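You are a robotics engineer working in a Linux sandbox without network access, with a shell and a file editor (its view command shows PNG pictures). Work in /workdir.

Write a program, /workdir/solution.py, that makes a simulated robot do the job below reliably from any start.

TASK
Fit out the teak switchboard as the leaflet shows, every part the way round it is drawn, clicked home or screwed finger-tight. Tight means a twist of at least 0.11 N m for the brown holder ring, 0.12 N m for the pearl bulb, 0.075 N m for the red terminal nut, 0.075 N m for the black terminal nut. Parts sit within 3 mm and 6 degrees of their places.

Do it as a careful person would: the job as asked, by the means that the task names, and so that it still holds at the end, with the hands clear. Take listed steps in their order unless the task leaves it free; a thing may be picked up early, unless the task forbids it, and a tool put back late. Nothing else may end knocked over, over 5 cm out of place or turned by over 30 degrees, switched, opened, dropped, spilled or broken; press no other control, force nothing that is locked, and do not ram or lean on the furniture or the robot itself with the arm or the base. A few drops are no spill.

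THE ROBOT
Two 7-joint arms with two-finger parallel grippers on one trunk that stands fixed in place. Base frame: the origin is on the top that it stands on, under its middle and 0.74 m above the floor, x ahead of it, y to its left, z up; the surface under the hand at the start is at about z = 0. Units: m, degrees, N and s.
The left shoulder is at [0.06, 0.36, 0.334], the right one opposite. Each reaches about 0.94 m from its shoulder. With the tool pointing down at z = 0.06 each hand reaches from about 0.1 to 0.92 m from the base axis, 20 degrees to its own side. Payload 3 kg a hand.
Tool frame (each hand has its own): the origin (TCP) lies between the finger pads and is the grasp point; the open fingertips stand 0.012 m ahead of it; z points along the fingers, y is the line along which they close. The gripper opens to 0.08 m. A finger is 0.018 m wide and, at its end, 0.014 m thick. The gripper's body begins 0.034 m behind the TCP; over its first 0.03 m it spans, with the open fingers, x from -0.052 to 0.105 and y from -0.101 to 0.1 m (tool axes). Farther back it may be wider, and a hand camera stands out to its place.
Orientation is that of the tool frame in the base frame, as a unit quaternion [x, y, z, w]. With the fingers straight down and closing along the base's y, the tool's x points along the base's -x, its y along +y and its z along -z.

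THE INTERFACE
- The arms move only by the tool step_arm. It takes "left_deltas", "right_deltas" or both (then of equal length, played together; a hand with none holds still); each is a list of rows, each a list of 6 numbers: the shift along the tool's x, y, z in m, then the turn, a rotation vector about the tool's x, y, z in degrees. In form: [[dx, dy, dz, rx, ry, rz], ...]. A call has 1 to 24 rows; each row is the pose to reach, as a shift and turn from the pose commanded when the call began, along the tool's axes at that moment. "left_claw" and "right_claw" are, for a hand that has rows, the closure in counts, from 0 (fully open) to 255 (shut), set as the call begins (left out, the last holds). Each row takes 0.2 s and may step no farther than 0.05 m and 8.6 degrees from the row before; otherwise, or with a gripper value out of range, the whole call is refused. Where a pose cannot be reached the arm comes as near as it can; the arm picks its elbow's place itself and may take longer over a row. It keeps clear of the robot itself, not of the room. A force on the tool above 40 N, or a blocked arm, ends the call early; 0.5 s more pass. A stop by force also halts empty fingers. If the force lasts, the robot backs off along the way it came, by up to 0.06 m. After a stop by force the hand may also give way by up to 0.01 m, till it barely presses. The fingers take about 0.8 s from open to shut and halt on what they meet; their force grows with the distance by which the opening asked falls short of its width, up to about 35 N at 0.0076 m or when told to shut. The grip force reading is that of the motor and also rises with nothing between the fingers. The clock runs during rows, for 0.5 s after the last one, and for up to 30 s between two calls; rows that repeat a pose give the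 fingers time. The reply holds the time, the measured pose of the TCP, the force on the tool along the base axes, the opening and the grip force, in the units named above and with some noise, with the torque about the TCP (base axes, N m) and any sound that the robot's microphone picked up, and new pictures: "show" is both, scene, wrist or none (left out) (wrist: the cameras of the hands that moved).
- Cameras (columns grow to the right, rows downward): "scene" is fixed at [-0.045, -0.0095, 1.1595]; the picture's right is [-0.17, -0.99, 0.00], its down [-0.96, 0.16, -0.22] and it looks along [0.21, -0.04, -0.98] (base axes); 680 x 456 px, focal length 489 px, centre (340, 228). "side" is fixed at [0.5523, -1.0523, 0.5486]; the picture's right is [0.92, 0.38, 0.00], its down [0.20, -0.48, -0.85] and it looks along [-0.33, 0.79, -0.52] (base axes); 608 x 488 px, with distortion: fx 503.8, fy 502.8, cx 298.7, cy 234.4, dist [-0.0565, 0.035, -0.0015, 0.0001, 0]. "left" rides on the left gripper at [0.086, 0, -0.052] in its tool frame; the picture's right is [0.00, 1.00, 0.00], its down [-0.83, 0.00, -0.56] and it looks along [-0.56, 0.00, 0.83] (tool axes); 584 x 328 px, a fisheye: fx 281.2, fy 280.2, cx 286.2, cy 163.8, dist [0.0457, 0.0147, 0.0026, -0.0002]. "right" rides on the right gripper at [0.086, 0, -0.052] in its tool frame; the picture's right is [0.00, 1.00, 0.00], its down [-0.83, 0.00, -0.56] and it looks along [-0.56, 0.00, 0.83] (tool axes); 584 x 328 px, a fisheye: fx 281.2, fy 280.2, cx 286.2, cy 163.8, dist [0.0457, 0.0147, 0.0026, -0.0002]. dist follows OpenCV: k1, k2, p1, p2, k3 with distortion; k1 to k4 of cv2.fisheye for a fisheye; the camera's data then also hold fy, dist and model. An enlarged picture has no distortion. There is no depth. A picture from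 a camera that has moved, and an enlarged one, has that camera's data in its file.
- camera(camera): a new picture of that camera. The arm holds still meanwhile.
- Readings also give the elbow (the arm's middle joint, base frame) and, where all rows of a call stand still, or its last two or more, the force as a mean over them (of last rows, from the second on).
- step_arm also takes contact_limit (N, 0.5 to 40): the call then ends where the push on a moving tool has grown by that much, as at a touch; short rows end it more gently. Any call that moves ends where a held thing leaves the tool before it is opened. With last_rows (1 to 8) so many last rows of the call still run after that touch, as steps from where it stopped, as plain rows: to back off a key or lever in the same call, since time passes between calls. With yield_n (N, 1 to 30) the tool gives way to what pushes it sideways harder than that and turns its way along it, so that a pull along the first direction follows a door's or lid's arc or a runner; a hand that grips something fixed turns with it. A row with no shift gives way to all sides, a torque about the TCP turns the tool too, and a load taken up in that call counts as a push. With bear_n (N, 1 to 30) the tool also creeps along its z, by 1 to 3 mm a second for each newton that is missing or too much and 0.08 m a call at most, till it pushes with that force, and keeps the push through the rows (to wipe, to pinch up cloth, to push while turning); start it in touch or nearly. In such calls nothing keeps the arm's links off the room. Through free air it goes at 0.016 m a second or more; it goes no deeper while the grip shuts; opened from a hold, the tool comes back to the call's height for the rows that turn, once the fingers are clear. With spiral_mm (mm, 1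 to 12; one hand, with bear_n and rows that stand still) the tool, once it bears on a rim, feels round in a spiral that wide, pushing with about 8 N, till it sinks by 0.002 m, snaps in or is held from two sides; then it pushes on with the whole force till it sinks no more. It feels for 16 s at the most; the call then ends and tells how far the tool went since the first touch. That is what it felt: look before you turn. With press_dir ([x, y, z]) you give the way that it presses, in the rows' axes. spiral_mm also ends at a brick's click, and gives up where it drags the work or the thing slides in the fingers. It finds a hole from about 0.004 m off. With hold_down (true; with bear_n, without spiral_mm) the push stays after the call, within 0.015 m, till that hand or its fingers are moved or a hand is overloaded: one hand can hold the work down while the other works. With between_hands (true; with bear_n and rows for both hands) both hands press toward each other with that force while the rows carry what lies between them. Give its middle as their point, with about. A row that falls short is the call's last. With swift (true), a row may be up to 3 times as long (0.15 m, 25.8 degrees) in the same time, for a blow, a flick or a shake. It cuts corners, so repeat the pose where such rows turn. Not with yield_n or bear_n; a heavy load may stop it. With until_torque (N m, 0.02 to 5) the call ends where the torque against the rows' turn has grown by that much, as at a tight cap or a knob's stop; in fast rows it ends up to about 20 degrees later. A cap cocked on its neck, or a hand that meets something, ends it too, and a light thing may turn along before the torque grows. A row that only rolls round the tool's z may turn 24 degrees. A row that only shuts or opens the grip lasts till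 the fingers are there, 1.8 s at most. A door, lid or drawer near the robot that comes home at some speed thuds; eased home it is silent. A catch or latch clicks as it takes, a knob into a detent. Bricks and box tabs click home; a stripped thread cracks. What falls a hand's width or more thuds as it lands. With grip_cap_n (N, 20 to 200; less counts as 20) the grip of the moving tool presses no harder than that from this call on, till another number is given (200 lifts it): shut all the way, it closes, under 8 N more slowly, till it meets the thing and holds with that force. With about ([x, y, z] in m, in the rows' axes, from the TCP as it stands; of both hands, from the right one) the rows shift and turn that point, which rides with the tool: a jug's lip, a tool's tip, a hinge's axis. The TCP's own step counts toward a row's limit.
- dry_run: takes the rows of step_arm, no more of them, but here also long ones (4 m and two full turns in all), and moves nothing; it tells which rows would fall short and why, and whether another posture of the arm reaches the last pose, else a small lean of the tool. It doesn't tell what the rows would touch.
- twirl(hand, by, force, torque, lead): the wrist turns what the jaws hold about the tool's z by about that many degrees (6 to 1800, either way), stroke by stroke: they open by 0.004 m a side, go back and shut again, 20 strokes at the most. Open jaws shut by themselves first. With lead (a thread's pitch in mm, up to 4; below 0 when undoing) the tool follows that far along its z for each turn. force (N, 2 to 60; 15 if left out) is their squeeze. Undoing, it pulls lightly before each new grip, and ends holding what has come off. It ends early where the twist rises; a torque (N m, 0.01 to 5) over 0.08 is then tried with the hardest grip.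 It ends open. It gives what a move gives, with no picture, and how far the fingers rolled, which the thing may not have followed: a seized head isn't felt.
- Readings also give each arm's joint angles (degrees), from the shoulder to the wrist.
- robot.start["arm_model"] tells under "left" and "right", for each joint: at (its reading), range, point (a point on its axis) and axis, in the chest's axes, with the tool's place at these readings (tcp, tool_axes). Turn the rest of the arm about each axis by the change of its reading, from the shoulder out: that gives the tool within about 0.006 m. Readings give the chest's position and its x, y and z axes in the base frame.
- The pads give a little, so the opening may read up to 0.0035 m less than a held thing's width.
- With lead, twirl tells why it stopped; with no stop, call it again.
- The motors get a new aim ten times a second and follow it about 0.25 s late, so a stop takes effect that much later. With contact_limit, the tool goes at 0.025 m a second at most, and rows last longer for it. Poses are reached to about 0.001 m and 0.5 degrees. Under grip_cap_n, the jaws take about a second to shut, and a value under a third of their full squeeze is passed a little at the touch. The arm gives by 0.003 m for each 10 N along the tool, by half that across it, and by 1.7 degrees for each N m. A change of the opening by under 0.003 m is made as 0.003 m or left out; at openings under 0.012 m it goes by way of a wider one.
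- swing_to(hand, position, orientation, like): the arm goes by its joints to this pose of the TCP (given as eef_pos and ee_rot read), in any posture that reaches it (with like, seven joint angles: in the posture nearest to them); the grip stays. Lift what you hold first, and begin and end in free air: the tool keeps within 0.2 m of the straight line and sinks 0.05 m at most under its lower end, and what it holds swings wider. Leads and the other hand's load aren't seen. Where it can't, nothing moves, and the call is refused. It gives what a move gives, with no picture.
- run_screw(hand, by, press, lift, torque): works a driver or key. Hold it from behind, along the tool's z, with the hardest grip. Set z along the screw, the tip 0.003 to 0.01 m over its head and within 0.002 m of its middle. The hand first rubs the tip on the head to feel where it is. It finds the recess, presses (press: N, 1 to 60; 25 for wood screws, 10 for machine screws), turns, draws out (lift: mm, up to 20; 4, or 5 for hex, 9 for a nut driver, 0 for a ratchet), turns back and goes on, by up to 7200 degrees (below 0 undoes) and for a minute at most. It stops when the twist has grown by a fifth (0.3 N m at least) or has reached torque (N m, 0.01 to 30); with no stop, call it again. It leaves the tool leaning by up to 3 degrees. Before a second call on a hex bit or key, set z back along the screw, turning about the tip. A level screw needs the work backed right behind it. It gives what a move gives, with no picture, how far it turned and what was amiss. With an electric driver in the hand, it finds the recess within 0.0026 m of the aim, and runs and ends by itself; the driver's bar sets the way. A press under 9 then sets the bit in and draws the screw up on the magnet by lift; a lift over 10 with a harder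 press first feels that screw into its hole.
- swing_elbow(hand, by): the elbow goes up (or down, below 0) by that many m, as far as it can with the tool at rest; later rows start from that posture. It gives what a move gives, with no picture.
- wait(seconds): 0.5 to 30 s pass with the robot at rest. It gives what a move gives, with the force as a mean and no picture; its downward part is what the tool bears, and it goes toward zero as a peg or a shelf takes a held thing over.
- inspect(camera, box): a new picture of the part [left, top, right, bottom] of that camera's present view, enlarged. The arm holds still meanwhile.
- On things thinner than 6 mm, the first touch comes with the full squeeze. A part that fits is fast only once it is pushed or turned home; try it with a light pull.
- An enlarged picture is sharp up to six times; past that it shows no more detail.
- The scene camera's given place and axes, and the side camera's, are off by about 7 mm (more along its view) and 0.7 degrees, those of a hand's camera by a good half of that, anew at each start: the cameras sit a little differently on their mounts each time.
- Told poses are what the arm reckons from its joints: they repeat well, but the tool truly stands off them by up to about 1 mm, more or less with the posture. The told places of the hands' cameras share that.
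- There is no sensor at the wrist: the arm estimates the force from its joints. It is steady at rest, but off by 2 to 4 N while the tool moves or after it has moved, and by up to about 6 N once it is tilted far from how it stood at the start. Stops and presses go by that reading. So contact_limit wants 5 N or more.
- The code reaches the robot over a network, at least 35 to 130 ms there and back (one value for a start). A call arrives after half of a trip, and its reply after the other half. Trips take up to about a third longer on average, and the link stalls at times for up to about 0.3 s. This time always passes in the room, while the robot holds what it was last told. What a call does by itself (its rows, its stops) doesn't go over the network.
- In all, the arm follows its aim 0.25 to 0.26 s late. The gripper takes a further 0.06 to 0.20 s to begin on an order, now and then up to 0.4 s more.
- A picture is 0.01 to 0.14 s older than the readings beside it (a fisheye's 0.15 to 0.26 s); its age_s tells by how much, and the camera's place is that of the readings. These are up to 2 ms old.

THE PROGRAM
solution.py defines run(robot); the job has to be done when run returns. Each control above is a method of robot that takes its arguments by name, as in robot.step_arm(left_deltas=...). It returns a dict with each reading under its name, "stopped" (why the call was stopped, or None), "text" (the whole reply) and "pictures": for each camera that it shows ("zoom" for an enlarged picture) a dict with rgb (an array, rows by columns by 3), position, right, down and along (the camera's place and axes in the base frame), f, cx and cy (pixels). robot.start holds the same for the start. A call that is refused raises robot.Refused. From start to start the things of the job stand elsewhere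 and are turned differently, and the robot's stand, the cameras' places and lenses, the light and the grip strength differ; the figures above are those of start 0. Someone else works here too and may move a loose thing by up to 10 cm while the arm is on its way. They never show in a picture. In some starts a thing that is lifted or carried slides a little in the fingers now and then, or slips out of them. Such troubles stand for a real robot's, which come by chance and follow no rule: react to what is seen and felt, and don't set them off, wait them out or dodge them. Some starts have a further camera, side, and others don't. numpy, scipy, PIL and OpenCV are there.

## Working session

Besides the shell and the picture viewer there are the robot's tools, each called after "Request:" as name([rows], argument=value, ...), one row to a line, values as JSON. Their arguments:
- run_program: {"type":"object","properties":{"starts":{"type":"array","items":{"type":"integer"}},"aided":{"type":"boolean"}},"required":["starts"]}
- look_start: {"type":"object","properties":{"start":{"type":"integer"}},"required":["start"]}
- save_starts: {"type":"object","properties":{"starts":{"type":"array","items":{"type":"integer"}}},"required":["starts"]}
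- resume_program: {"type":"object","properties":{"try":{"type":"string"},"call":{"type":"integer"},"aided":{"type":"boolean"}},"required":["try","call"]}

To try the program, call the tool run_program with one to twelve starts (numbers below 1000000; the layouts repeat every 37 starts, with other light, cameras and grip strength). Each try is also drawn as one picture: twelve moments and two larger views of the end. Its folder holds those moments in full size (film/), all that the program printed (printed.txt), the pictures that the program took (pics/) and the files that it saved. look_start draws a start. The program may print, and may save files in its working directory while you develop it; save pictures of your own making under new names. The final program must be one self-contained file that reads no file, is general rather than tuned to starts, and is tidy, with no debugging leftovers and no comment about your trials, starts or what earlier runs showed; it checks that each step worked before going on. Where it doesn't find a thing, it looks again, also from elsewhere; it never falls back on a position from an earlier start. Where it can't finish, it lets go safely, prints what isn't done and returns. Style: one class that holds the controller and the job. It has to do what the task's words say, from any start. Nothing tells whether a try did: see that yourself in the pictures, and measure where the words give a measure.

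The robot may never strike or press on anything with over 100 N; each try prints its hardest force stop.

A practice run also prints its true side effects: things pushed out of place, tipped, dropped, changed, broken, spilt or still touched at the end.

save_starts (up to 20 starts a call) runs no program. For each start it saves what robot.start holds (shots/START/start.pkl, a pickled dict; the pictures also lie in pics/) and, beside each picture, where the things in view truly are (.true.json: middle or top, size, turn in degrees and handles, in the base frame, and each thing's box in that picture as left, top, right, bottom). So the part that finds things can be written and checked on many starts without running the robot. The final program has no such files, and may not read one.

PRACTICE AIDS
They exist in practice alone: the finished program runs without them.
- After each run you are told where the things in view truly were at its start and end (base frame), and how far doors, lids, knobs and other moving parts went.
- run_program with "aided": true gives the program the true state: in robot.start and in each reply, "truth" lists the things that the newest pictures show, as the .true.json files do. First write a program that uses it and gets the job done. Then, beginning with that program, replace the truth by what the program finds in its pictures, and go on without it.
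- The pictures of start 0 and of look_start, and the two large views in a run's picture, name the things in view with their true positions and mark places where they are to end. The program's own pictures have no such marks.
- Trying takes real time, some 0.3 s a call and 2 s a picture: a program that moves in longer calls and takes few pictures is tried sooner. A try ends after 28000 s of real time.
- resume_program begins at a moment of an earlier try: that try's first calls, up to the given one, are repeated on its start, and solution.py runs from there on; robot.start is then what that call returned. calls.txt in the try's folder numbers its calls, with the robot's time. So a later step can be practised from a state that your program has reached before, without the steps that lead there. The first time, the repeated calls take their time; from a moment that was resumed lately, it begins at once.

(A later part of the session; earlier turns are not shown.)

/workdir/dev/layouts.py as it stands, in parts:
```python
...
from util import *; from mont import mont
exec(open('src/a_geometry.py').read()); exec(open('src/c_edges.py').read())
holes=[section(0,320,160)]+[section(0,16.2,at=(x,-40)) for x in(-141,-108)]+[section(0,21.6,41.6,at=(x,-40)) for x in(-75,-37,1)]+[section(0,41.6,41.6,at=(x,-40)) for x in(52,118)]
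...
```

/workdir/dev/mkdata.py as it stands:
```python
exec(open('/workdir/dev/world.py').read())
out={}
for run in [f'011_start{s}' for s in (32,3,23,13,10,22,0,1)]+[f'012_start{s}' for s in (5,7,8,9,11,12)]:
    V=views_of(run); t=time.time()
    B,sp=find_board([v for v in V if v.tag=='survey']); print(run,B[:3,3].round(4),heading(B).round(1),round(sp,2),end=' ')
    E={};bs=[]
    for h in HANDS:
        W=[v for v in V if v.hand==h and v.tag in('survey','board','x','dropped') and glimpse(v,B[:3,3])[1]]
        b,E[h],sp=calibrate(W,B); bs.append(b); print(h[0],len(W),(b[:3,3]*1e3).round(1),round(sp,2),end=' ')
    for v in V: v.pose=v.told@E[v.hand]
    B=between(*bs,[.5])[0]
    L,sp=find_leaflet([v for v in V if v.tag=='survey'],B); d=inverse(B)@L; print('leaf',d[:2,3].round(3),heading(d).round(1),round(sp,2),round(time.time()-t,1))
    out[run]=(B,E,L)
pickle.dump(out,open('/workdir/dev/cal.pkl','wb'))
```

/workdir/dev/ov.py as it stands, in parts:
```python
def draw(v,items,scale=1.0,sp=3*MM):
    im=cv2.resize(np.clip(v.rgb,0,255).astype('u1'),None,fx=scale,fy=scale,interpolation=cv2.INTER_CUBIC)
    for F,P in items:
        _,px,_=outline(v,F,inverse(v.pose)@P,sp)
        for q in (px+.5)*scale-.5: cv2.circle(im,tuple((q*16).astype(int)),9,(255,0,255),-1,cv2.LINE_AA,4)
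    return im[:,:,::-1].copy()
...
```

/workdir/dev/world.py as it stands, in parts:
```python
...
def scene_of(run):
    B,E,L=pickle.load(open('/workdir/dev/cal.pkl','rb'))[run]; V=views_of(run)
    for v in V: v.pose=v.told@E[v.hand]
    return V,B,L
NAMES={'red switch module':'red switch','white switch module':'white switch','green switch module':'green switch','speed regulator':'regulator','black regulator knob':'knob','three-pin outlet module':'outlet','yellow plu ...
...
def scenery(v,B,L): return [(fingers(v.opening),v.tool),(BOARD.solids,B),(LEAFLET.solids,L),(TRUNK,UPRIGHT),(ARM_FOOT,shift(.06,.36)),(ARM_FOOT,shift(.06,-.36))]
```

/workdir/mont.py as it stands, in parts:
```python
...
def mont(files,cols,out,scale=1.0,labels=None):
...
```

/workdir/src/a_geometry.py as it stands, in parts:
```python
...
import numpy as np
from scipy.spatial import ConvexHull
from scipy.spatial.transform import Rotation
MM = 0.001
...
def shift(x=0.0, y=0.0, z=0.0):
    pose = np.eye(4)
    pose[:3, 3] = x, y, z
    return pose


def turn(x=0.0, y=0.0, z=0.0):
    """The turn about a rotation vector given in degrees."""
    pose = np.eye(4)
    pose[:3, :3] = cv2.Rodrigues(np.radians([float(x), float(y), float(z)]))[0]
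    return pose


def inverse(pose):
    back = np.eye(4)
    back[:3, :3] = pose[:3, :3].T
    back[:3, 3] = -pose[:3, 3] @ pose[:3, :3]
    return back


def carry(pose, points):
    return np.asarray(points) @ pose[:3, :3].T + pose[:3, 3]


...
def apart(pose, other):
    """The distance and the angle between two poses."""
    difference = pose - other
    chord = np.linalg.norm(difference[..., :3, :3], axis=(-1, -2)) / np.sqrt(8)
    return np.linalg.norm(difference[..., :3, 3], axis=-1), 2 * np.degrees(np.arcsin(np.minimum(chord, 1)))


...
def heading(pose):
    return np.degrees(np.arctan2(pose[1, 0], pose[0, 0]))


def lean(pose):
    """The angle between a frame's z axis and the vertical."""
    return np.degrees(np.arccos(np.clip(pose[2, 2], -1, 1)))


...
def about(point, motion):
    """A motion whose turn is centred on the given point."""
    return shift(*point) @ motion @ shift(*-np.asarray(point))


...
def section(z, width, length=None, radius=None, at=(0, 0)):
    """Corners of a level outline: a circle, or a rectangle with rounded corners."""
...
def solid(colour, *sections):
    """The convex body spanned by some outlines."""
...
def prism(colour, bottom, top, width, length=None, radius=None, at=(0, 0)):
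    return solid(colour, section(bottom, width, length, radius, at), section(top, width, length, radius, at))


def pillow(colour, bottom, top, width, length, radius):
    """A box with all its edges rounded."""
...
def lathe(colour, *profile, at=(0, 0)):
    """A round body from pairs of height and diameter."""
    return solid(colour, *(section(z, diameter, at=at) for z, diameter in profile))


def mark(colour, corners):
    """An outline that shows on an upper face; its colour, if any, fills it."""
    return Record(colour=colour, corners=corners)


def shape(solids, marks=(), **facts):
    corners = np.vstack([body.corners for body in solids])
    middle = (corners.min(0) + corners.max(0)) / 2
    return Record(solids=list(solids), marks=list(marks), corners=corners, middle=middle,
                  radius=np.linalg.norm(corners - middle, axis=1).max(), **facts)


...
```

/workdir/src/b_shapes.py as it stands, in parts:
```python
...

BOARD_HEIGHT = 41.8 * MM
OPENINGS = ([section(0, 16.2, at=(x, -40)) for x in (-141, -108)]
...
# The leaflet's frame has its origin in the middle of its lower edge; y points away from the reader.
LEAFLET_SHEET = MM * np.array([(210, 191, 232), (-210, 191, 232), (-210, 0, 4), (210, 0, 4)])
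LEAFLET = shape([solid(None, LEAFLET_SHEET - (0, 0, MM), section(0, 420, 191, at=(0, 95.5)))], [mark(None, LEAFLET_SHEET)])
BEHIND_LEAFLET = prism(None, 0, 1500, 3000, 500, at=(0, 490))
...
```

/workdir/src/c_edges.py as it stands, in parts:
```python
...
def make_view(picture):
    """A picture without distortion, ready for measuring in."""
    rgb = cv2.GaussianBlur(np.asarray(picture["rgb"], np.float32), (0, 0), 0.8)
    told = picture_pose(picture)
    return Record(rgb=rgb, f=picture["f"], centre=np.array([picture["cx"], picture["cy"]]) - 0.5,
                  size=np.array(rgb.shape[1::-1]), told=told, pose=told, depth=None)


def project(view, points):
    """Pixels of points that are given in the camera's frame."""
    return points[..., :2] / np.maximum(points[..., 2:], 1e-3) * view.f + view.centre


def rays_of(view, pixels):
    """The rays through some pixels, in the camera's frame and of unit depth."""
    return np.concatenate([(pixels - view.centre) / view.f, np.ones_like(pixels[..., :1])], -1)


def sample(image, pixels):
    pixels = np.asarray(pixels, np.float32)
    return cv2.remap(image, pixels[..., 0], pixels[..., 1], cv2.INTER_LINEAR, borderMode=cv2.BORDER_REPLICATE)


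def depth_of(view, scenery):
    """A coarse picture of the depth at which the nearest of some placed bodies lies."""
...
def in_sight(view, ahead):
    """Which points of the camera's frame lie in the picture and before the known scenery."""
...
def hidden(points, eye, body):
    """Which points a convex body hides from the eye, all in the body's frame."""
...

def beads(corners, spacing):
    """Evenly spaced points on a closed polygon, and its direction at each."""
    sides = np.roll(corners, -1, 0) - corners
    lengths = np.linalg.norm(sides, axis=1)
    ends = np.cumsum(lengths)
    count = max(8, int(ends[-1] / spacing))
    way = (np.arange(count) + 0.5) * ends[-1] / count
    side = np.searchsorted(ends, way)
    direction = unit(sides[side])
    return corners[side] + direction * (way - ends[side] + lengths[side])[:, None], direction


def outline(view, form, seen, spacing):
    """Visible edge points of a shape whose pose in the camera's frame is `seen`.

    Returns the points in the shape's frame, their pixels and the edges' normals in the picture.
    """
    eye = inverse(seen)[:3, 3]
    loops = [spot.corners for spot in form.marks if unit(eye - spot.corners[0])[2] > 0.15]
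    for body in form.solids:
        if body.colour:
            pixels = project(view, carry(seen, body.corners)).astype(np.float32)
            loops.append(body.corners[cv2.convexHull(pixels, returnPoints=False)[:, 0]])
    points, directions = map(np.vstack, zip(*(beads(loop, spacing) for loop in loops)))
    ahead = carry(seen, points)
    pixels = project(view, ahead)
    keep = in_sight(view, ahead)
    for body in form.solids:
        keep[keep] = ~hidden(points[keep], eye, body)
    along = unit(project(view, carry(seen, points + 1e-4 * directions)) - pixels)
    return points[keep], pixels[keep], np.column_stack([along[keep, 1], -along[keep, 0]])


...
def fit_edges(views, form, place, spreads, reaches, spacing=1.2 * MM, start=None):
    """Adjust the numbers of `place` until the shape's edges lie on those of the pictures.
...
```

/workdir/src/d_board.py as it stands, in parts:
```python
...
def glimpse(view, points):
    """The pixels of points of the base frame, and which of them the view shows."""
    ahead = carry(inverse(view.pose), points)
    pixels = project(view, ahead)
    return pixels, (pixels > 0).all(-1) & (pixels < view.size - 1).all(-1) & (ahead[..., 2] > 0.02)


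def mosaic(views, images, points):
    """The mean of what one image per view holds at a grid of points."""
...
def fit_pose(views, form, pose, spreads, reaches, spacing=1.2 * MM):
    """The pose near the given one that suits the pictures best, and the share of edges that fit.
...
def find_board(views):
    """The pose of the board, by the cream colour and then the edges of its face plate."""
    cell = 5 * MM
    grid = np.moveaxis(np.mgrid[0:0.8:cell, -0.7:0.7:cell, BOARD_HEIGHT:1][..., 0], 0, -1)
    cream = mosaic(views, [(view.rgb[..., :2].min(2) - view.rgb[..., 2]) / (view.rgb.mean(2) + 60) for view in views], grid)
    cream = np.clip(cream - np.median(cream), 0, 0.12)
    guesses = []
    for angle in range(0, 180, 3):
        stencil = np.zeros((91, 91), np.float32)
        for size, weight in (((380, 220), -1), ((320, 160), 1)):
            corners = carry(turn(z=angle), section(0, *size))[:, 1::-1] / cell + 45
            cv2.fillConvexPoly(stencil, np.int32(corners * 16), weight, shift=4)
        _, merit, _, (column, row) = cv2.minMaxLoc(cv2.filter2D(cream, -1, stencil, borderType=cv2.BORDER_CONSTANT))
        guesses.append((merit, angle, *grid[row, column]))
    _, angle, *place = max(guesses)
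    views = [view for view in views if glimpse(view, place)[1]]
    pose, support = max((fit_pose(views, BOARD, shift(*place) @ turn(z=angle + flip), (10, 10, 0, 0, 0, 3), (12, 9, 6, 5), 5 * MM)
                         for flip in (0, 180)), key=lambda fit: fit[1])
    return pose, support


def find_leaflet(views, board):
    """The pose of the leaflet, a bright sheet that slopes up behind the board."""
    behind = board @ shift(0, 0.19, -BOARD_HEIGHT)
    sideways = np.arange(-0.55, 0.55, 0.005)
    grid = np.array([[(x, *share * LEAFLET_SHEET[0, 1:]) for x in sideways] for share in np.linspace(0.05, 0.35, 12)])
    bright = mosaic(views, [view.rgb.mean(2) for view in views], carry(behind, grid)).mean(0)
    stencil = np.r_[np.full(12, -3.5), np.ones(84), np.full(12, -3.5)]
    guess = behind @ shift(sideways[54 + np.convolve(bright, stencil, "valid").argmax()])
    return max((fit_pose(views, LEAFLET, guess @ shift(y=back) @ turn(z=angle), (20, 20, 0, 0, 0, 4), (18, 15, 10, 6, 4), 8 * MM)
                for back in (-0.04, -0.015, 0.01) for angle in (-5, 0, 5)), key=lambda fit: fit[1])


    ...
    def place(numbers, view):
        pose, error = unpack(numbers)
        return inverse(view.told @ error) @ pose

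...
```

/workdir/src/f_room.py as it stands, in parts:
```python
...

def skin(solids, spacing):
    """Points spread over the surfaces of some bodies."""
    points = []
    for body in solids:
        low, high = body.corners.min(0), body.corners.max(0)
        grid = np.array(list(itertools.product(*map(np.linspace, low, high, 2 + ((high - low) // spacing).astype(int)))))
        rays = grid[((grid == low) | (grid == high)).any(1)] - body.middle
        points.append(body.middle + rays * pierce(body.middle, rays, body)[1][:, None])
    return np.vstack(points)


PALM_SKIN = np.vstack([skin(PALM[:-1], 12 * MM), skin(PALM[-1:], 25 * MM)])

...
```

```bash
cd /workdir && python - <<'E'
s=open('src/b_shapes.py').read()
s=s.replace("(210, 191, 232), (-210, 191, 232)","(210, 128.5, 232), (-210, 128.5, 232)")
s=s.replace("section(0, 420, 191, at=(0, 95.5))","section(0, 420, 260, at=(0, 130))")
open('src/b_shapes.py','w').write(s)
s=open('src/d_board.py').read()
s=s.replace('''    return max((fit_pose(views, LEAFLET''','''    views = [Record(**{**vars(view), "rgb": cv2.morphologyEx(view.rgb, cv2.MORPH_CLOSE, np.ones((9, 9)))})
             for view in views if glimpse(view, carry(guess, beads(LEAFLET_SHEET, 0.05)[0]))[1].any()]
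    return max((fit_pose(views, LEAFLET''')
open('src/d_board.py','w').write(s)
s=open('src/c_edges.py').read()
s=s.replace('np.asarray(picture["rgb"], np.float32)','np.asarray(picture["rgb"], np.uint8)')
s=s.replace("borderMode=cv2.BORDER_REPLICATE)","borderMode=cv2.BORDER_REPLICATE) / 1.0")
s=s.replace('''def beads(corners''','''def visible(view, form, seen, points):
    """Which points on a shape show when its pose in the camera's frame is `seen`."""
    keep, eye = in_sight(view, carry(seen, points)), inverse(seen)[:3, 3]
    for body in form.solids:
        keep[keep] = ~hidden(points[keep], eye, body)
    return keep


def beads(corners''')
s=s.replace('''    ahead = carry(seen, points)
    pixels = project(view, ahead)
    keep = in_sight(view, ahead)
    for body in form.solids:
        keep[keep] = ~hidden(points[keep], eye, body)
''','''    pixels, keep = project(view, carry(seen, points)), visible(view, form, seen, points)
''')
open('src/c_edges.py','w').write(s)
# skin moves to the geometry
s=open('src/f_room.py').read()
i=s.index('def skin('); j=s.index('PALM_SKIN =')
sk=s[i:j]; open('src/f_room.py','w').write(s[:i]+s[j:])
open('src/a_geometry.py','a').write('\n\n'+sk.rstrip()+'\n')
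E
cat > /tmp/newb.py <<'E'
# ---------------------------------------------------------------- the things of the job

UPRIGHT = np.eye(4)


def pinch(height, width, across=None):
    """A way to hold a part: the pads' height on it, its width there and the closing line's heading.

    A round part has no heading: it can be held any way round.
    """
    return Record(height=height * MM, width=width * MM, across=across)


def attitudes(form):
    """The ways a part can rest on a level surface: upright, on its sides and on its head."""
    planes = ConvexHull(form.corners).equations
    sides = [turn(z=angle)[:3, 1] for angle in range(180, 180 + (form.alike or 90), 90)]
    found = [UPRIGHT]
    for down in sides + [np.array([0, 0, 1])]:
        facing = planes[(planes[:, :3] @ down > 0.9) & (np.abs(planes[:, :3] @ np.cross(down, (0, 0, 1))) < 0.12)]
        normal = facing[(facing[:, 2] * form.balance + facing[:, 3]).argmax(), :3]
        axis = np.cross(down, (0, 0, -1)) if down[2] == 0 else np.array([0, 1, 0])
        found.append(turn(*axis * np.degrees(np.arccos(-normal[2]))))
    return [grounded(form, pose) for pose in found]


def grounded(form, pose, level=0.0):
    """The pose raised or lowered till the shape touches a level."""
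    return shift(z=level - carry(pose, form.corners)[:, 2].min()) @ pose


def part(colour, solids, marks=(), *, balance, holds=(), spare_holds=(), period, alike=None, ink=(), ink_sign=1):
    """A loose part, known by its colour, with its centre of mass at the height `balance`.

    holds suit fitting it and spare_holds only moving it. It looks the same after a turn by
    `period` (0: any turn), its outline after a turn by `alike`; the ink spots, lighter
    (ink_sign 1) or darker (-1) than their face, tell those turns apart.
    """
    spots = skin([body for body in solids if body.colour == colour], 5 * MM)
    for patch in marks:
        if patch.colour == "open":
            spots = spots[np.linalg.norm(spots[:, :2], axis=1) > patch.corners[:, 0].max()]
    form = shape(solids, marks, colour=colour, spots=spots[::1 + len(spots) // 120], balance=balance * MM,
                 holds=list(holds), spare_holds=list(spare_holds), period=period,
                 alike=period if alike is None else alike, ink=np.array(ink) * MM, ink_sign=ink_sign)
    form.attitudes = attitudes(form)
    return form


def switch_module(colour):
    rocker = [solid(colour, MM * np.array([(x, end * y, z) for x in (-8.6, 8.6)
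                                           for y, z in ((0, 32), (17, 32), (0, 33.1), (17, 35.2))]))
              for end in (1, -1)]
    return part(colour, [prism("slate", 0, 24, 20.6, 40.6), pillow(colour, 24, 33, 24.6, 44.6, 1.3), *rocker],
                balance=18, holds=[pinch(35, 44.6, 90)], period=180,
                spare_holds=[pinch(28.5, 44.6, 90), pinch(28.5, 24.6, 0), pinch(10, 40.6, 90), pinch(10, 20.6, 0)])


def square_module(solids, marks, ink):
    return part("white", [prism("slate", 0, 24, 40.6, 40.6), *solids], marks, balance=17,
                holds=[pinch(35, 44.6, 90), pinch(35, 44.6, 0)], period=360, alike=90, ink=ink, ink_sign=-1,
                spare_holds=[pinch(z, width, across) for z, width in ((28.5, 44.6), (10, 40.6)) for across in (0, 90)])


def pilot_light(colour):
    return part(colour, [prism("black", 0, 23, 15.6), prism("grey", 23, 26, 20.8),
                         lathe(colour, (26, 18), (34.3, 18), (37.4, 12.2))],
                balance=20, holds=[pinch(33.4, 20.8)], spare_holds=[pinch(27, 20.8), pinch(10, 15.6)], period=0)


def terminal_nut(colour):
    return part(colour, [lathe(colour, (0, 16), (12.8, 16), (15, 9))],
                balance=7, holds=[pinch(12, 16)], spare_holds=[pinch(10, 16), pinch(5, 16)], period=0)


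def capacitor(colour, diameter):
    return part(colour, [lathe(colour, (0, diameter), (49, diameter), (50, diameter - 2))],
                [mark("olive", section(50.2, diameter - 4))], balance=25,
                holds=[pinch(38, diameter)], spare_holds=[pinch(30, diameter), pinch(14, diameter)],
                period=180, alike=0, ink=[(x, y, 50.4) for x in np.linspace(-1.8, 1.8, 7) for y in (-4, 4)])


def blot(x, y, z, half):
    return [(x + dx, y + dy, z) for dx in np.linspace(-half, half, 7) for dy in np.linspace(-half, half, 7)]


PINS = (((0, 11), 7, 1), ((9.5, -11), 5, 6), ((-9.5, -11), 5, 6))        # place, diameter, height of the tip

SHAPES = {
    "red switch": switch_module("red"),
    "white switch": switch_module("white"),
    "green switch": switch_module("green"),
    "regulator": square_module(
        [pillow("white", 24, 33, 44.6, 44.6, 1.3), prism("grey", 33, 42.6, 6)], [],
        [spot for angle in np.radians(np.linspace(-45, 225, 6))
         for spot in blot(16 * np.cos(angle), 16 * np.sin(angle), 33, 2.2)]),
    "outlet": square_module(
        [prism("white", 24, 33, 44.6, 44.6)],
        [mark(None, section(33, 44.6, 44.6))] + [mark("black", section(33, size + 0.9, at=at)) for at, size, _ in PINS],
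        [spot for at, _, _ in PINS for spot in blot(*at, 33, 1.8)]),
    "fuse carrier": part(
        "white", [prism("grey", 0, 16, 14.8, 44.8), pillow("white", 16, 20, 23, 54, 1), pillow("white", 20, 36, 13, 40, 2.4)],
        balance=18, holds=[pinch(32, 13, 0), pinch(32, 40, 90)], spare_holds=[pinch(18, 54, 90), pinch(18, 23, 0)],
        period=180),
    "orange pilot light": pilot_light("orange"),
    "blue pilot light": pilot_light("blue"),
    "red nut": terminal_nut("red"),
    "black nut": terminal_nut("black"),
    "grey capacitor": capacitor("grey", 27),
    "blue capacitor": capacitor("blue", 30),
    "knob": part(
        "black", [lathe("black", (0, 24), (14.8, 24), (16.2, 21.6))], balance=8,
        holds=[pinch(12.5, 24)], spare_holds=[pinch(11, 24), pinch(5, 24)],
        period=360, alike=0, ink=[(x, y, 16.4) for x in (-0.4, 0, 0.4) for y in np.linspace(3, 9.5, 8)]),
    "tester": part(
        "yellow", [pillow("yellow", 20.4, 44.4, 40, 40, 4.2)]
        + [lathe("brass", (tip, size - 2), (tip + 1, size), (20.4, size), at=at) for at, size, tip in PINS],
        balance=31, holds=[pinch(34, 40, 0), pinch(34, 40, 90)], spare_holds=[pinch(32.4, 40, 0), pinch(32.4, 40, 90)],
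        period=360),
    "holder ring": part(
        "brown", [lathe("brown", (0, 49), (15, 49), (16, 47))], [mark("open", section(16, 38.5))], balance=8,
        holds=[pinch(12, 49)], spare_holds=[pinch(10, 49), pinch(6, 49)], period=0),
    "bulb": part(
        "white", [lathe("grey", (0, 11), (6.3, 26), (24.4, 26)), lathe("white", (24.4, 26), (34, 28.4)),
                  lathe("white", *[(50.8 + 22.5 * np.sin(a), 45 * np.cos(a)) for a in np.radians(np.arange(-48, 90, 12))])],
        balance=38, holds=[pinch(50.8, 45)], period=0),
    "square rest": part("wood", [prism("wood", 0, 24, 46, 46)],
                        [mark(None, section(24, 46, 46)), mark("open", section(24, 32, 32))], balance=12, period=90),
    "round rest": part("wood", [prism("wood", 0, 24, 48)],
                       [mark(None, section(24, 48)), mark("open", section(24, 28))], balance=12, period=0),
}


def seat(kind, x, y, z, mouth, **thread):
    """Where a part belongs on the board: its foot's place, and the height at which the foot enters.

    A thread has a pitch (mm), a length over which the part is turned, and a finger-tight torque (N m).
    """
    return Record(kind=kind, pose=shift(x * MM, y * MM, z * MM), depth=(mouth - z) * MM,
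                  thread=Record(**thread) if thread else None)


# In the order of the leaflet's steps.
SEATS = (
    seat("red switch", -75, -40, -24, 0),
    seat("white switch", -37, -40, -24, 0),
    seat("green switch", 1, -40, -24, 0),

    seat("regulator", 52, -40, -24, 0),
    seat("outlet", 118, -40, -24, 0),

    seat("fuse carrier", -128, 36, 0, 16),
    seat("fuse carrier", -84, 36, 0, 16),
    seat("orange pilot light", -141, -40, -23, 0),
    seat("blue pilot light", -108, -40, -23, 0),

    seat("red nut", 52, 56, 6.3, 16, pitch=0.8, length=5 * MM, torque=0.12),
    seat("black nut", 52, 18, 6.3, 16, pitch=0.8, length=5 * MM, torque=0.12),
    seat("grey capacitor", 97, 36, 0, 14),
    seat("blue capacitor", 137, 36, 0, 14),

    seat("tester", 118, -40, -11.4, 8),
    seat("knob", 52, -40, 10, 19),

    seat("holder ring", -12, 36, 9.2, 34, pitch=2.0, length=6 * MM, torque=0.2),
    seat("bulb", -12, 36, 9.5, 34, pitch=3.6, length=9.5 * MM, torque=0.2),
)

E
python - <<'E'
s=open('/workdir/src/b_shapes.py').read()
open('/workdir/src/b_shapes.py','w').write(open('/tmp/newb.py').read()+s[s.index('BOARD_HEIGHT ='):])
E
cat > src/d_parts.py <<'E'


# ---------------------------------------------------------------- finding the parts

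# Ranges of hue, saturation and brightness (the table's is 1), and how softly they end.
TINTS = {
    "red": ((-10, 8), (0.35, 1), (0.4, 9)),
    "orange": ((15, 27), (0.6, 1), (0.8, 9)),
    "yellow": ((38, 54), (0.5, 1), (0.5, 9)),
    "green": ((115, 160), (0.22, 1), (0.4, 9)),
    "blue": ((200, 235), (0.3, 1), (0.3, 9)),
    "brown": ((6, 22), (0.22, 0.65), (0, 1.1)),
    "wood": ((24, 36), (0.35, 0.8), (0.3, 9)),
    "white": ((-99, 399), (0, 0.16), (1.25, 9)),
    "black": ((-99, 399), (0, 0.18), (0, 0.6)),
    "grey": ((-99, 399), (0, 0.4), (0, 9)),
}
TINT_SOFTNESS = (5, 0.1, 0.25)
BEARINGS = 8                            # edges are sorted into so many directions
LIKELY = 0.5                            # the least merit of a part that counts as found


def study(view, table, cast):
    """Add to a view its maps of edges by direction and, at half size, of tints.

    table tells which cells of the depth picture show the table; cast is the camera's grey.
    """
    rgb = view.rgb / np.float32(cast)
    cells = cv2.resize(rgb.mean(2), table.shape[::-1], interpolation=cv2.INTER_AREA)
    cells[~table] = np.median(cells[table] if table.any() else cells)
    light = cv2.resize(cv2.medianBlur(np.clip(cells, 8, 255).astype(np.uint8), 61), tuple(view.size // 2))
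    hsv = cv2.cvtColor(cv2.resize(rgb, tuple(view.size // 2), interpolation=cv2.INTER_AREA) / light[..., None], cv2.COLOR_RGB2HSV)
    hsv[..., 0] = (hsv[..., 0] + 60) % 360 - 60
    view.tints = {}
    for colour, ranges in TINTS.items():
        low, high = np.float32(ranges).T
        inside = cv2.split(np.minimum(hsv - low, high - hsv) / np.float32(TINT_SOFTNESS))
        view.tints[colour] = np.uint8(255 * np.clip(1 + np.minimum.reduce(inside), 0, 1))
    across, down = (cv2.Sobel(rgb, -1, *order, scale=0.25) / (rgb.mean(2, keepdims=True) + 40) for order in ((1, 0), (0, 1)))
    even, odd = (across ** 2 - down ** 2).sum(2), 2 * (across * down).sum(2)
    edges = []
    for angle in np.arange(BEARINGS) * 2 * np.pi / BEARINGS:
        sharp = np.sqrt(np.maximum(2 * (even * np.cos(angle) + odd * np.sin(angle)) - np.hypot(even, odd), 0))
        edges.append(cv2.GaussianBlur(np.uint8(255 * np.clip(sharp / 0.07 - 0.5, 0, 1)), (0, 0), 0.8))
    view.edges = np.dstack(edges)


def likeness(view, form, pose, reach):
    """How well a view bears out a part within reach of a pose: merit, weight and the best shift in pixels."""
    seen = inverse(view.pose) @ pose
    _, pixels, normals = outline(view, form, seen, 2.5 * MM)
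    spots = project(view, carry(seen, form.spots[visible(view, form, seen, form.spots)]))
    if len(pixels) < 10 or len(spots) < 5:
        return 0.0, 0, np.zeros(2)
    span = int(reach * view.f / seen[2, 3] / 2 + 1)
    shifts = 2 * np.indices((2 * span + 1, 2 * span + 1)).reshape(2, -1).T[:, None] - 2 * span
    bearings = np.rint(np.arctan2(normals[:, 1], normals[:, 0]) / np.pi * BEARINGS).astype(int) % BEARINGS
    on_edges = np.clip(np.rint(pixels).astype(int) + shifts, 0, view.size - 1)
    on_spots = np.clip((np.rint(spots).astype(int) + shifts) // 2, 0, view.size // 2 - 1)
    merits = (view.edges[on_edges[..., 1], on_edges[..., 0], bearings].mean(1) / 255
              * np.minimum(view.tints[form.colour][on_spots[..., 1], on_spots[..., 0]].mean(1) / 130, 1))
    return merits.max(), len(pixels), shifts[merits.argmax(), 0]


def merit_of(views, form, pose):
    """How well the views together bear out a part at a pose, and how much of it they show."""
    merits, weights = np.array([(0, 3)] + [likeness(view, form, pose, 1 * MM)[:2] for view in views]).T
    return np.average(merits, weights=weights), weights.max()


def ground_point(view, pixel, height):
    """Where the ray through a pixel comes down to a height."""
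    ray = view.pose[:3, :3] @ rays_of(view, np.asarray(pixel, float))
    return view.pose[:3, 3] + ray * (height - view.pose[2, 3]) / min(ray[2], -0.05)


def leads(view, form, unexplained):
    """Pixels at which a patch of a part's colour has edges about it."""
    scale = view.f / view.pose[2, 3] / 2
    busy = cv2.resize(view.edges.max(2), tuple(view.size // 2), interpolation=cv2.INTER_AREA) * unexplained / 255
    tinted = view.tints[form.colour] * unexplained / 255
    busy, tinted = (cv2.GaussianBlur(image, (0, 0), 0.35 * form.radius * scale) for image in (busy, tinted))
    strength = tinted * np.sqrt(busy)
    size = 2 * int(0.6 * form.radius * scale) + 1
    peaks = np.argwhere((strength == cv2.dilate(strength, np.ones((size, size)))) & (tinted > 0.06) & (busy > 0.08))
    return [2 * peak[::-1] + 0.5 for peak in sorted(peaks, key=lambda peak: -strength[tuple(peak)])[:8]]


def guess_poses(view, form, pixel, stances):
    """The likeliest poses of a part whose colour shows at a pixel, best first, with their merits."""
    guesses = []
    for stance in stances:
        for angle in range(0, (form.alike or 1) if lean(stance) % 179 < 2 else 360, 10 if form.radius > 0.025 else 20):
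            pose = turn(z=angle) @ stance
            middle = carry(pose, form.spots.mean(0))
            merit, _, offset = likeness(view, form, shift(*ground_point(view, pixel, middle[2]) - middle) @ pose,
                                        0.45 * form.radius)
            guesses.append((merit, shift(*ground_point(view, pixel + offset, middle[2]) - middle) @ pose))
    return sorted(guesses, key=lambda guess: -guess[0])


def fit_resting(views, form, pose, reaches=(3, 2, 1.2), loose=0.0):
    """Like fit_pose, for a part that can only slide and spin; `loose` lets it rise and lean as well."""
    middle = carry(pose, form.middle)

    def moved(numbers):
        return shift(*numbers[:3] * MM) @ about(middle, turn(*numbers[3:])) @ pose

    spin = 0 if form.alike == 0 and lean(pose) % 179 < 2 else 8
    numbers, support = fit_edges(views, form, lambda numbers, view: inverse(view.pose) @ moved(numbers),
                                 np.maximum((5, 5, loose / 2, loose, loose, spin), 1e-3), np.array(reaches) * MM, 1.5 * MM)
    return moved(numbers), support


def sightings(views, kind, stances, loose):
    """All the places at which the views might show a kind of part."""
    form, found = SHAPES[kind], []
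    for view in views:
        for pixel in leads(view, form, view.unexplained):
            settled = [carry(old.pose, form.spots.mean(0)) for old in found if old.merit > LIKELY + 0.1]
            if any(np.linalg.norm(ground_point(view, pixel, spot[2]) - spot) < 0.6 * form.radius for spot in settled):
                continue
            for first_merit, pose in guess_poses(view, form, pixel, stances)[:1 + len(stances) // 2]:
                if first_merit > 0.3:
                    shown = [other for other in views if glimpse(other, carry(pose, form.middle))[1]]
                    pose = fit_resting(shown, form, pose, (5, 4, 3, 2, 1.2) if loose else (3, 2, 1.2), loose)[0]
                    found.append(Record(kind=kind, pose=pose, merit=merit_of(shown, form, pose)[0]))
    return found


def middle_of(thing):
    return carry(thing.pose, SHAPES[thing.kind].middle)


def share_out(found, kinds):
    """One sighting, where there is a likely one, for each of the kinds, and no two at one place."""
    places = []
    for sighting in sorted(found, key=lambda sighting: -sighting.merit):
        if sighting.merit > LIKELY:
            same = [place for place in places if np.linalg.norm((middle_of(place[0]) - middle_of(sighting))[:2])
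                    < 0.75 * max(SHAPES[thing.kind].radius for thing in (place[0], sighting))]
            if not same:
                places.append([])
            (same[0] if same else places[-1]).append(sighting)
    table = [[next((one for one in place if one.kind == kind), None) for place in places] for kind in kinds]
    merits = np.array([[one.merit if one else 0 for one in row] for row in table]).reshape(len(kinds), len(places))
    return [table[row][column] for row, column in zip(*linear_sum_assignment(-merits ** 2)) if table[row][column]]
E
sed -i 's/^from scipy.spatial import ConvexHull/from scipy.optimize import linear_sum_assignment\nfrom scipy.spatial import ConvexHull/' src/a_geometry.py
python dev/mkdata.py | sed 's/\[.*leaf//' | tr '\n' ';'
cat > dev/t_parts.py <<'E'
exec(open('/workdir/dev/world.py').read())
TABLE=[prism(None,-60,-42,1160,800,at=(0,20))]
def prep(S,B,L):
    cast={}
    for v in S:
        v.depth=depth_of(v,scenery(v,B,L)); v.table=depth_of(v,[(TABLE,B)])<v.depth
        if v.table.mean()>.1: cast.setdefault(v.hand,[]).append(np.median(cv2.resize(v.rgb,v.table.shape[::-1],interpolation=cv2.INTER_AREA)[v.table],0))
    for v in S:
        c=np.mean(cast[v.hand],0); study(v,v.table,c/c.mean()); v.unexplained=cv2.resize(v.table.astype('f4'),tuple(v.size//2))
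if __name__=='__main__':
  for k,F in SHAPES.items(): print(k,[(round(lean(a)),round(carry(a,F.middle)[2]*1e3)) for a in F.attitudes],end='; ') if len(sys.argv)>9 else 0
  for n in sys.argv[1:9]:
    V,B,L=scene_of(f'011_start{n}'); S=[v for v in V if v.tag=='survey']+[v for v in V if v.tag=='board' and v.hand=='right']
    t=time.time(); prep(S,B,L); t1=time.time()-t
    T={(t['name'],round(t['centre'][0],2)):t for v in S for t in v.truth}.values()
    found=[]
    for k,F in SHAPES.items(): found+=sightings(S,k,F.attitudes[1:2] if k=='tester' else F.attitudes[:1],0)
    kinds=[s.kind for s in SEATS]+['square rest','round rest']
    R=share_out(found,kinds); print('\n==',n,round(t1,1),round(time.time()-t,1),len(found),'missing',[k for k in set(kinds) if kinds.count(k)>sum(r.kind==k for r in R)])
    for r in R:
        e=min([np.linalg.norm((middle_of(r)-t['centre'])[:2]) for t in T if NAMES[t['name']]==r.kind] or [0])
        other=max([f.merit for f in found if f.kind==r.kind and all(np.linalg.norm((middle_of(f)-middle_of(q))[:2])>.025 for q in R)] or [0])
        rival=max([(f.merit,f.kind[:5]) for f in found if f.kind!=r.kind and np.linalg.norm((middle_of(f)-middle_of(r))[:2])<.025] or [(0,'')])
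        print(f"{r.kind[:9]} {r.merit*100:.0f}/{other*100:.0f}"+(f"/{rival[1]}{rival[0]*100:.0f}" if rival[0]>r.merit-.12 else '')+(f" ERR{e*1e3:.0f}" if e>.002 else ''),end=', ')
E
python dev/t_parts.py 32 3 23 13 10 22 0 1 a
```

```text
011_start32  [-0.174  0.193] 0.3 0.52 1.0;011_start3  [-0.119  0.197] 0.3 0.53 1.2;011_start23  [0.229 0.171] -0.5 0.07 1.5;011_start13  [0.185 0.145] -5.6 0.06 1.9;011_start10  [-0.128  0.144] -1.6 0.41 1.2;011_start22  [-0.015  0.195] -0.0 0.91 3.5;011_start0  [0.148 0.207] 3.9 0.43 1.5;011_start1  [-0.135  0.195] 0.2 0.51 1.2;012_start5  [0.28  0.195] 4.4 0.07 2.1;012_start7  [-0.126  0.196] 1.5 0.5 1.9;012_start8  [-0.13   0.194] 0.0 0.48 1.2;012_start9  [0.085 0.186] 0.1 0.3 1.2;012_start11  [-0.123  0.203] 0.7 0.54 1.9;012_start12  [0.07  0.173] 2.6 0.91 3.5;red switch [(0, 18), (85, 22), (85, 12), (180, 18)]; white switch [(0, 18), (85, 22), (85, 12), (180, 18)]; green switch [(0, 18), (85, 22), (85, 12), (180, 18)]; regulator [(0, 21), (85, 22), (156, 21)]; outlet [(0, 16), (85, 22), (180, 16)]; fuse carrier [(0, 18), (115, 25), (109, 11), (180, 18)]; orange pilot light [(0, 19), (84, 10), (180, 19)]; blue pilot light [(0, 19), (84, 10), (180, 19)]; red nut [(0, 8), (90, 8), (180, 8)]; black nut [(0, 8), (90, 8), (180, 8)]; grey capacitor [(0, 25), (90, 14), (180, 25)]; blue capacitor [(0, 25), (90, 15), (180, 25)]; knob [(0, 8), (90, 12), (180, 8)]; tester [(0, 22), (90, 20), (90, 20), (90, 20), (90, 20), (180, 22)]; holder ring [(0, 8), (90, 24), (180, 8)]; bulb [(0, 37), (77, 19), (156, 35)]; square rest [(0, 12), (90, 23), (180, 12)]; round rest [(0, 12), (90, 24), (180, 12)]; 
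== 32 1.9 52.5 645 missing ['red switch', 'red nut', 'black nut', 'square rest', 'outlet', 'blue pilot light', 'blue capacitor', 'tester', 'grey capacitor', 'orange pilot light', 'white switch']
green swi 62/2 ERR5, regulator 58/55/fuse 65 ERR1003, fuse carr 61/48 ERR2, fuse carr 58/48 ERR3, knob 63/23 ERR574, holder ri 73/10 ERR3, bulb 66/32 ERR3, round res 61/14, 
== 3 1.7 25.7 349 missing ['red switch', 'red nut', 'bulb', 'outlet', 'round rest', 'holder ring', 'blue pilot light', 'blue capacitor', 'regulator', 'tester', 'fuse carrier', 'orange pilot light', 'white switch']
green swi 50/10/knob42 ERR624, black nut 72/61 ERR6, grey capa 73/37/blue 69 ERR212, knob 86/52, square re 77/34, Traceback (most recent call last):
  File "/workdir/dev/t_parts.py", line 14, in <module>
    t=time.time(); prep(S,B,L); t1=time.time()-t
                   ~~~~^^^^^^^
  File "/workdir/dev/t_parts.py", line 9, in prep
    c=np.mean(cast[v.hand],0); study(v,v.table,c/c.mean()); v.unexplained=cv2.resize(v.table.astype('f4'),tuple(v.size//2))
              ~~~~^^^^^^^^
KeyError: 'right'
```

```bash
cd /workdir && python - <<'E'
s=open('src/d_board.py').read()
s=s.replace('''    cream = mosaic(views, [(view.rgb[..., :2].min(2) - view.rgb[..., 2]) / (view.rgb.mean(2) + 60) for view in views], grid)''','''    colours = (cv2.split(np.float32(view.rgb)) for view in views)
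    cream = mosaic(views, ((np.minimum(red, green) - blue) / (green + 60) for red, green, blue in colours), grid)''')
s=s.replace("[view.rgb.mean(2) for view in views]","[view.rgb[..., 1] for view in views]")
open('src/d_board.py','w').write(s)
s=open('src/b_shapes.py').read()
i=s.index('def attitudes'); j=s.index('def grounded')
s=s[:i]+s[j:]
import re
s=s.replace("*, balance, holds=()","*, lies=90, holds=()").replace(", with its centre of mass at the height `balance`.","; on its side it leans by `lies`.").replace(" balance=balance * MM,","")
s=s.replace("    form.attitudes = attitudes(form)\n","""    sides = [turn(x=lies) @ turn(z=angle) for angle in range(0, form.alike or 90, 90)]
    form.attitudes = [grounded(form, pose) for pose in (UPRIGHT, *sides, turn(x=180))]
""")
s=s.replace("balance=18, holds=[pinch(35","lies=85, holds=[pinch(35").replace("balance=17","lies=85").replace("balance=20","lies=84").replace("balance=38","lies=78")
s=re.sub(r" ?balance=\d+,\n","\n",s); s=re.sub(r"balance=\d+, ","",s)
open('src/b_shapes.py','w').write(s)
E
python dev/mkdata.py | sed 's/\[.*leaf//' | tr '\n' ';'; python dev/t_parts.py 32 3 23 13 10 22 0 1
```

```text
011_start32  [-0.032  0.183] 1.7 0.95 3.7;011_start3  [-0.012  0.142] 6.8 0.57 3.8;011_start23  [-0.001  0.193] -0.1 0.79 3.6;011_start13  [0.11  0.186] -1.0 0.9 3.6;011_start10  [-0.     0.193] -0.1 0.87 3.7;011_start22  [-0.015  0.195] -0.0 0.91 2.8;011_start0  [-0.064  0.171] -3.8 0.92 3.7;011_start1  [0.001 0.194] -0.0 0.77 3.4;012_start5  [0.012 0.195] -0.3 0.87 4.9;012_start7  [-0.017  0.186] -1.7 0.93 3.3;012_start8  [0.001 0.193] 0.6 0.69 3.4;012_start9  [0.035 0.183] -2.3 0.74 3.3;012_start11  [0.005 0.188] -0.9 0.55 3.3;012_start12  [0.07  0.173] 2.6 0.91 3.1;
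== 32 1.8 32.8 432 missing []
red switc 85/3, white swi 67/11, green swi 71/0, regulator 80/13/outle74, outlet 78/0/regul73, fuse carr 64/19, fuse carr 74/19, orange pi 73/0, blue pilo 84/10, red nut 91/12, black nut 90/63, grey capa 75/42, blue capa 87/0, tester 59/26 ERR9, knob 92/70, holder ri 80/0 ERR5, bulb 62/6, square re 81/11, round res 70/0, 
== 3 1.8 29.3 394 missing ['tester']
red switc 80/0, white swi 66/18/outle65, green swi 76/0, regulator 75/43/outle68, outlet 78/40/regul73 ERR2, fuse carr 75/44, fuse carr 64/44 ERR4, orange pi 83/0, blue pilo 84/9, red nut 95/0, black nut 90/63, grey capa 74/37, blue capa 93/0, knob 90/73, holder ri 57/0 ERR5, bulb 71/34, square re 82/0, round res 66/0/black58, 
== 23 1.8 32.7 443 missing []
red switc 81/0, white swi 65/26, green swi 68/0, regulator 83/0/outle77, outlet 77/0/regul75, fuse carr 68/37/white59, fuse carr 72/37/white60, orange pi 79/0, blue pilo 77/0, red nut 91/0, black nut 79/56 ERR2, grey capa 67/29, blue capa 65/0/grey 57, tester 79/0, knob 90/45, holder ri 80/0 ERR3, bulb 80/0, square re 84/0, round res 65/0, 
== 13 1.8 28.6 380 missing []
red switc 78/0, white swi 64/19/fuse 56 ERR3, green swi 67/0 ERR2, regulator 82/3/outle76, outlet 79/4/regul73, fuse carr 74/27, fuse carr 72/27, orange pi 86/0, blue pilo 79/0, red nut 93/0, black nut 92/65, grey capa 71/39, blue capa 89/0, tester 73/0 ERR2, knob 84/51 ERR3, holder ri 93/0, bulb 77/7, square re 79/0, round res 67/0, 
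== 10 1.9 33.3 445 missing []
red switc 80/0, white swi 67/41, green swi 77/0, regulator 83/15/outle77, outlet 79/6/regul77, fuse carr 78/54, fuse carr 76/54, orange pi 70/0, blue pilo 84/0, red nut 93/20, black nut 94/38, grey capa 75/31, blue capa 86/0, tester 82/0, knob 88/59, holder ri 63/0, bulb 60/17/black62, square re 83/0, round res 68/0, 
== 22 1.8 26.7 346 missing []
red switc 82/0, white swi 68/30, green swi 76/0, regulator 78/30/outle72 ERR3, outlet 76/0/regul74 ERR3, fuse carr 78/43, fuse carr 73/43 ERR2, orange pi 80/0, blue pilo 81/0 ERR2, red nut 88/21 ERR5, black nut 85/56, grey capa 73/36, blue capa 90/0, tester 78/0, knob 90/43 ERR3, holder ri 94/0, bulb 73/0, square re 81/0, round res 64/0/black61, 
== 0 1.9 29.8 406 missing []
red switc 80/0, white swi 65/22/fuse 54 ERR2, green swi 71/0, regulator 85/7/outle76, outlet 85/4, fuse carr 79/49, fuse carr 73/49, orange pi 81/0, blue pilo 80/0, red nut 90/0, black nut 89/56, grey capa 75/42, blue capa 87/0, tester 77/0, knob 86/58, holder ri 93/0, bulb 74/0, square re 81/0, round res 68/0, 
== 1 1.8 29.2 424 missing []
red switc 73/0 ERR3, white swi 68/30, green swi 71/0, regulator 82/16/outle74, outlet 84/12/regul73 ERR2, fuse carr 65/42, fuse carr 78/42, orange pi 62/0, blue pilo 78/0, red nut 94/17, black nut 88/49, grey capa 73/36, blue capa 90/0, tester 71/0, knob 89/51, holder ri 95/0, bulb 68/5, square re 66/0, round res 66/0/knob65, 
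```

```bash
cd /workdir && cat > /tmp/t.py <<'E'
__name__='x'
exec(open('/workdir/dev/t_parts.py').read())
def crop(v,items,p,half=45):
    c=glimpse(v,p)[0]*2.5; im=draw(v,items,2.5); return cv2.getRectSubPix(im,(int(half*5),)*2,tuple(map(float,c)))
ims=[];lab=[]
import cProfile,pstats
for n in (32,3,23,13,22,10):
    V,B,L=scene_of(f'011_start{n}'); S=[v for v in V if v.tag=='survey']+[v for v in V if v.tag=='board' and v.hand=='right']; prep(S,B,L)
    found=[]
    if n==32: pr=cProfile.Profile(); pr.enable()
    for k,F in SHAPES.items():
        t=time.time(); f=sightings(S,k,F.attitudes[1:2] if k=='tester' else F.attitudes[:1],0); found+=f
        if n==32: print(k,len(f),round(time.time()-t,1),end='; ')
    if n==32: pr.disable(); pstats.Stats(pr).sort_stats('tottime').print_stats(10)
    R=share_out(found,[s.kind for s in SEATS]+['square rest','round rest'])
    X=[r for r in R if r.kind==('red nut' if n==22 else 'white switch' if n==13 else 'holder ring')]+sorted([f for f in found if f.merit>.5 and all(np.linalg.norm((middle_of(f)-middle_of(q))[:2])>.025 for q in R)],key=lambda f:-f.merit)[:1]
    for r in X:
        for v in sorted(S,key=lambda v:-likeness(v,SHAPES[r.kind],r.pose,.001)[1])[:3]:
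            ims.append(crop(v,[(SHAPES[r.kind],r.pose)],middle_of(r))); lab.append(f'{n} {r.kind[:8]} {r.merit:.2f} {likeness(v,SHAPES[r.kind],r.pose,.001)[0]:.2f}')
mont(ims,6,'v/a.png',1,lab)
E
python /tmp/t.py | cut -c1-420 | grep -v '^$'
```

```text
red switch 3 0.8; white switch 49 8.4; green switch 1 0.4; regulator 27 4.4; outlet 21 4.6; fuse carrier 35 7.0; orange pilot light 1 0.3; blue pilot light 5 0.4; red nut 12 0.5; black nut 78 2.7; grey capacitor 73 3.1; blue capacitor 2 0.3; knob 62 2.2; tester 7 1.2; holder ring 4 0.4; bulb 27 2.6; square rest 7 0.8; round rest 18 1.1;          10222050 function calls in 41.303 seconds
   Ordered by: internal time
   List reduced from 179 to 10 due to restriction <10>
   ncalls  tottime  percall  cumtime  percall filename:lineno(function)
   692946    7.989    0.000    7.989    0.000 {method 'reduce' of 'numpy.ufunc' objects}
     8855    3.929    0.000   18.861    0.002 /workdir/src/d_parts.py:48(likeness)
    61748    3.144    0.000    4.479    0.000 /workdir/src/a_geometry.py:147(pierce)
    64265    2.086    0.000    8.657    0.000 /workdir/src/c_edges.py:62(hidden)
   165767    1.724    0.000    1.724    0.000 /workdir/src/c_edges.py:23(project)
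    48574    1.323    0.000    4.124    0.000 /workdir/src/c_edges.py:81(beads)
   188222    1.244    0.000    1.279    0.000 /workdir/src/a_geometry.py:43(carry)
     7380    1.009    0.000    3.203    0.000 /workdir/src/c_edges.py:110(find_edges)
```

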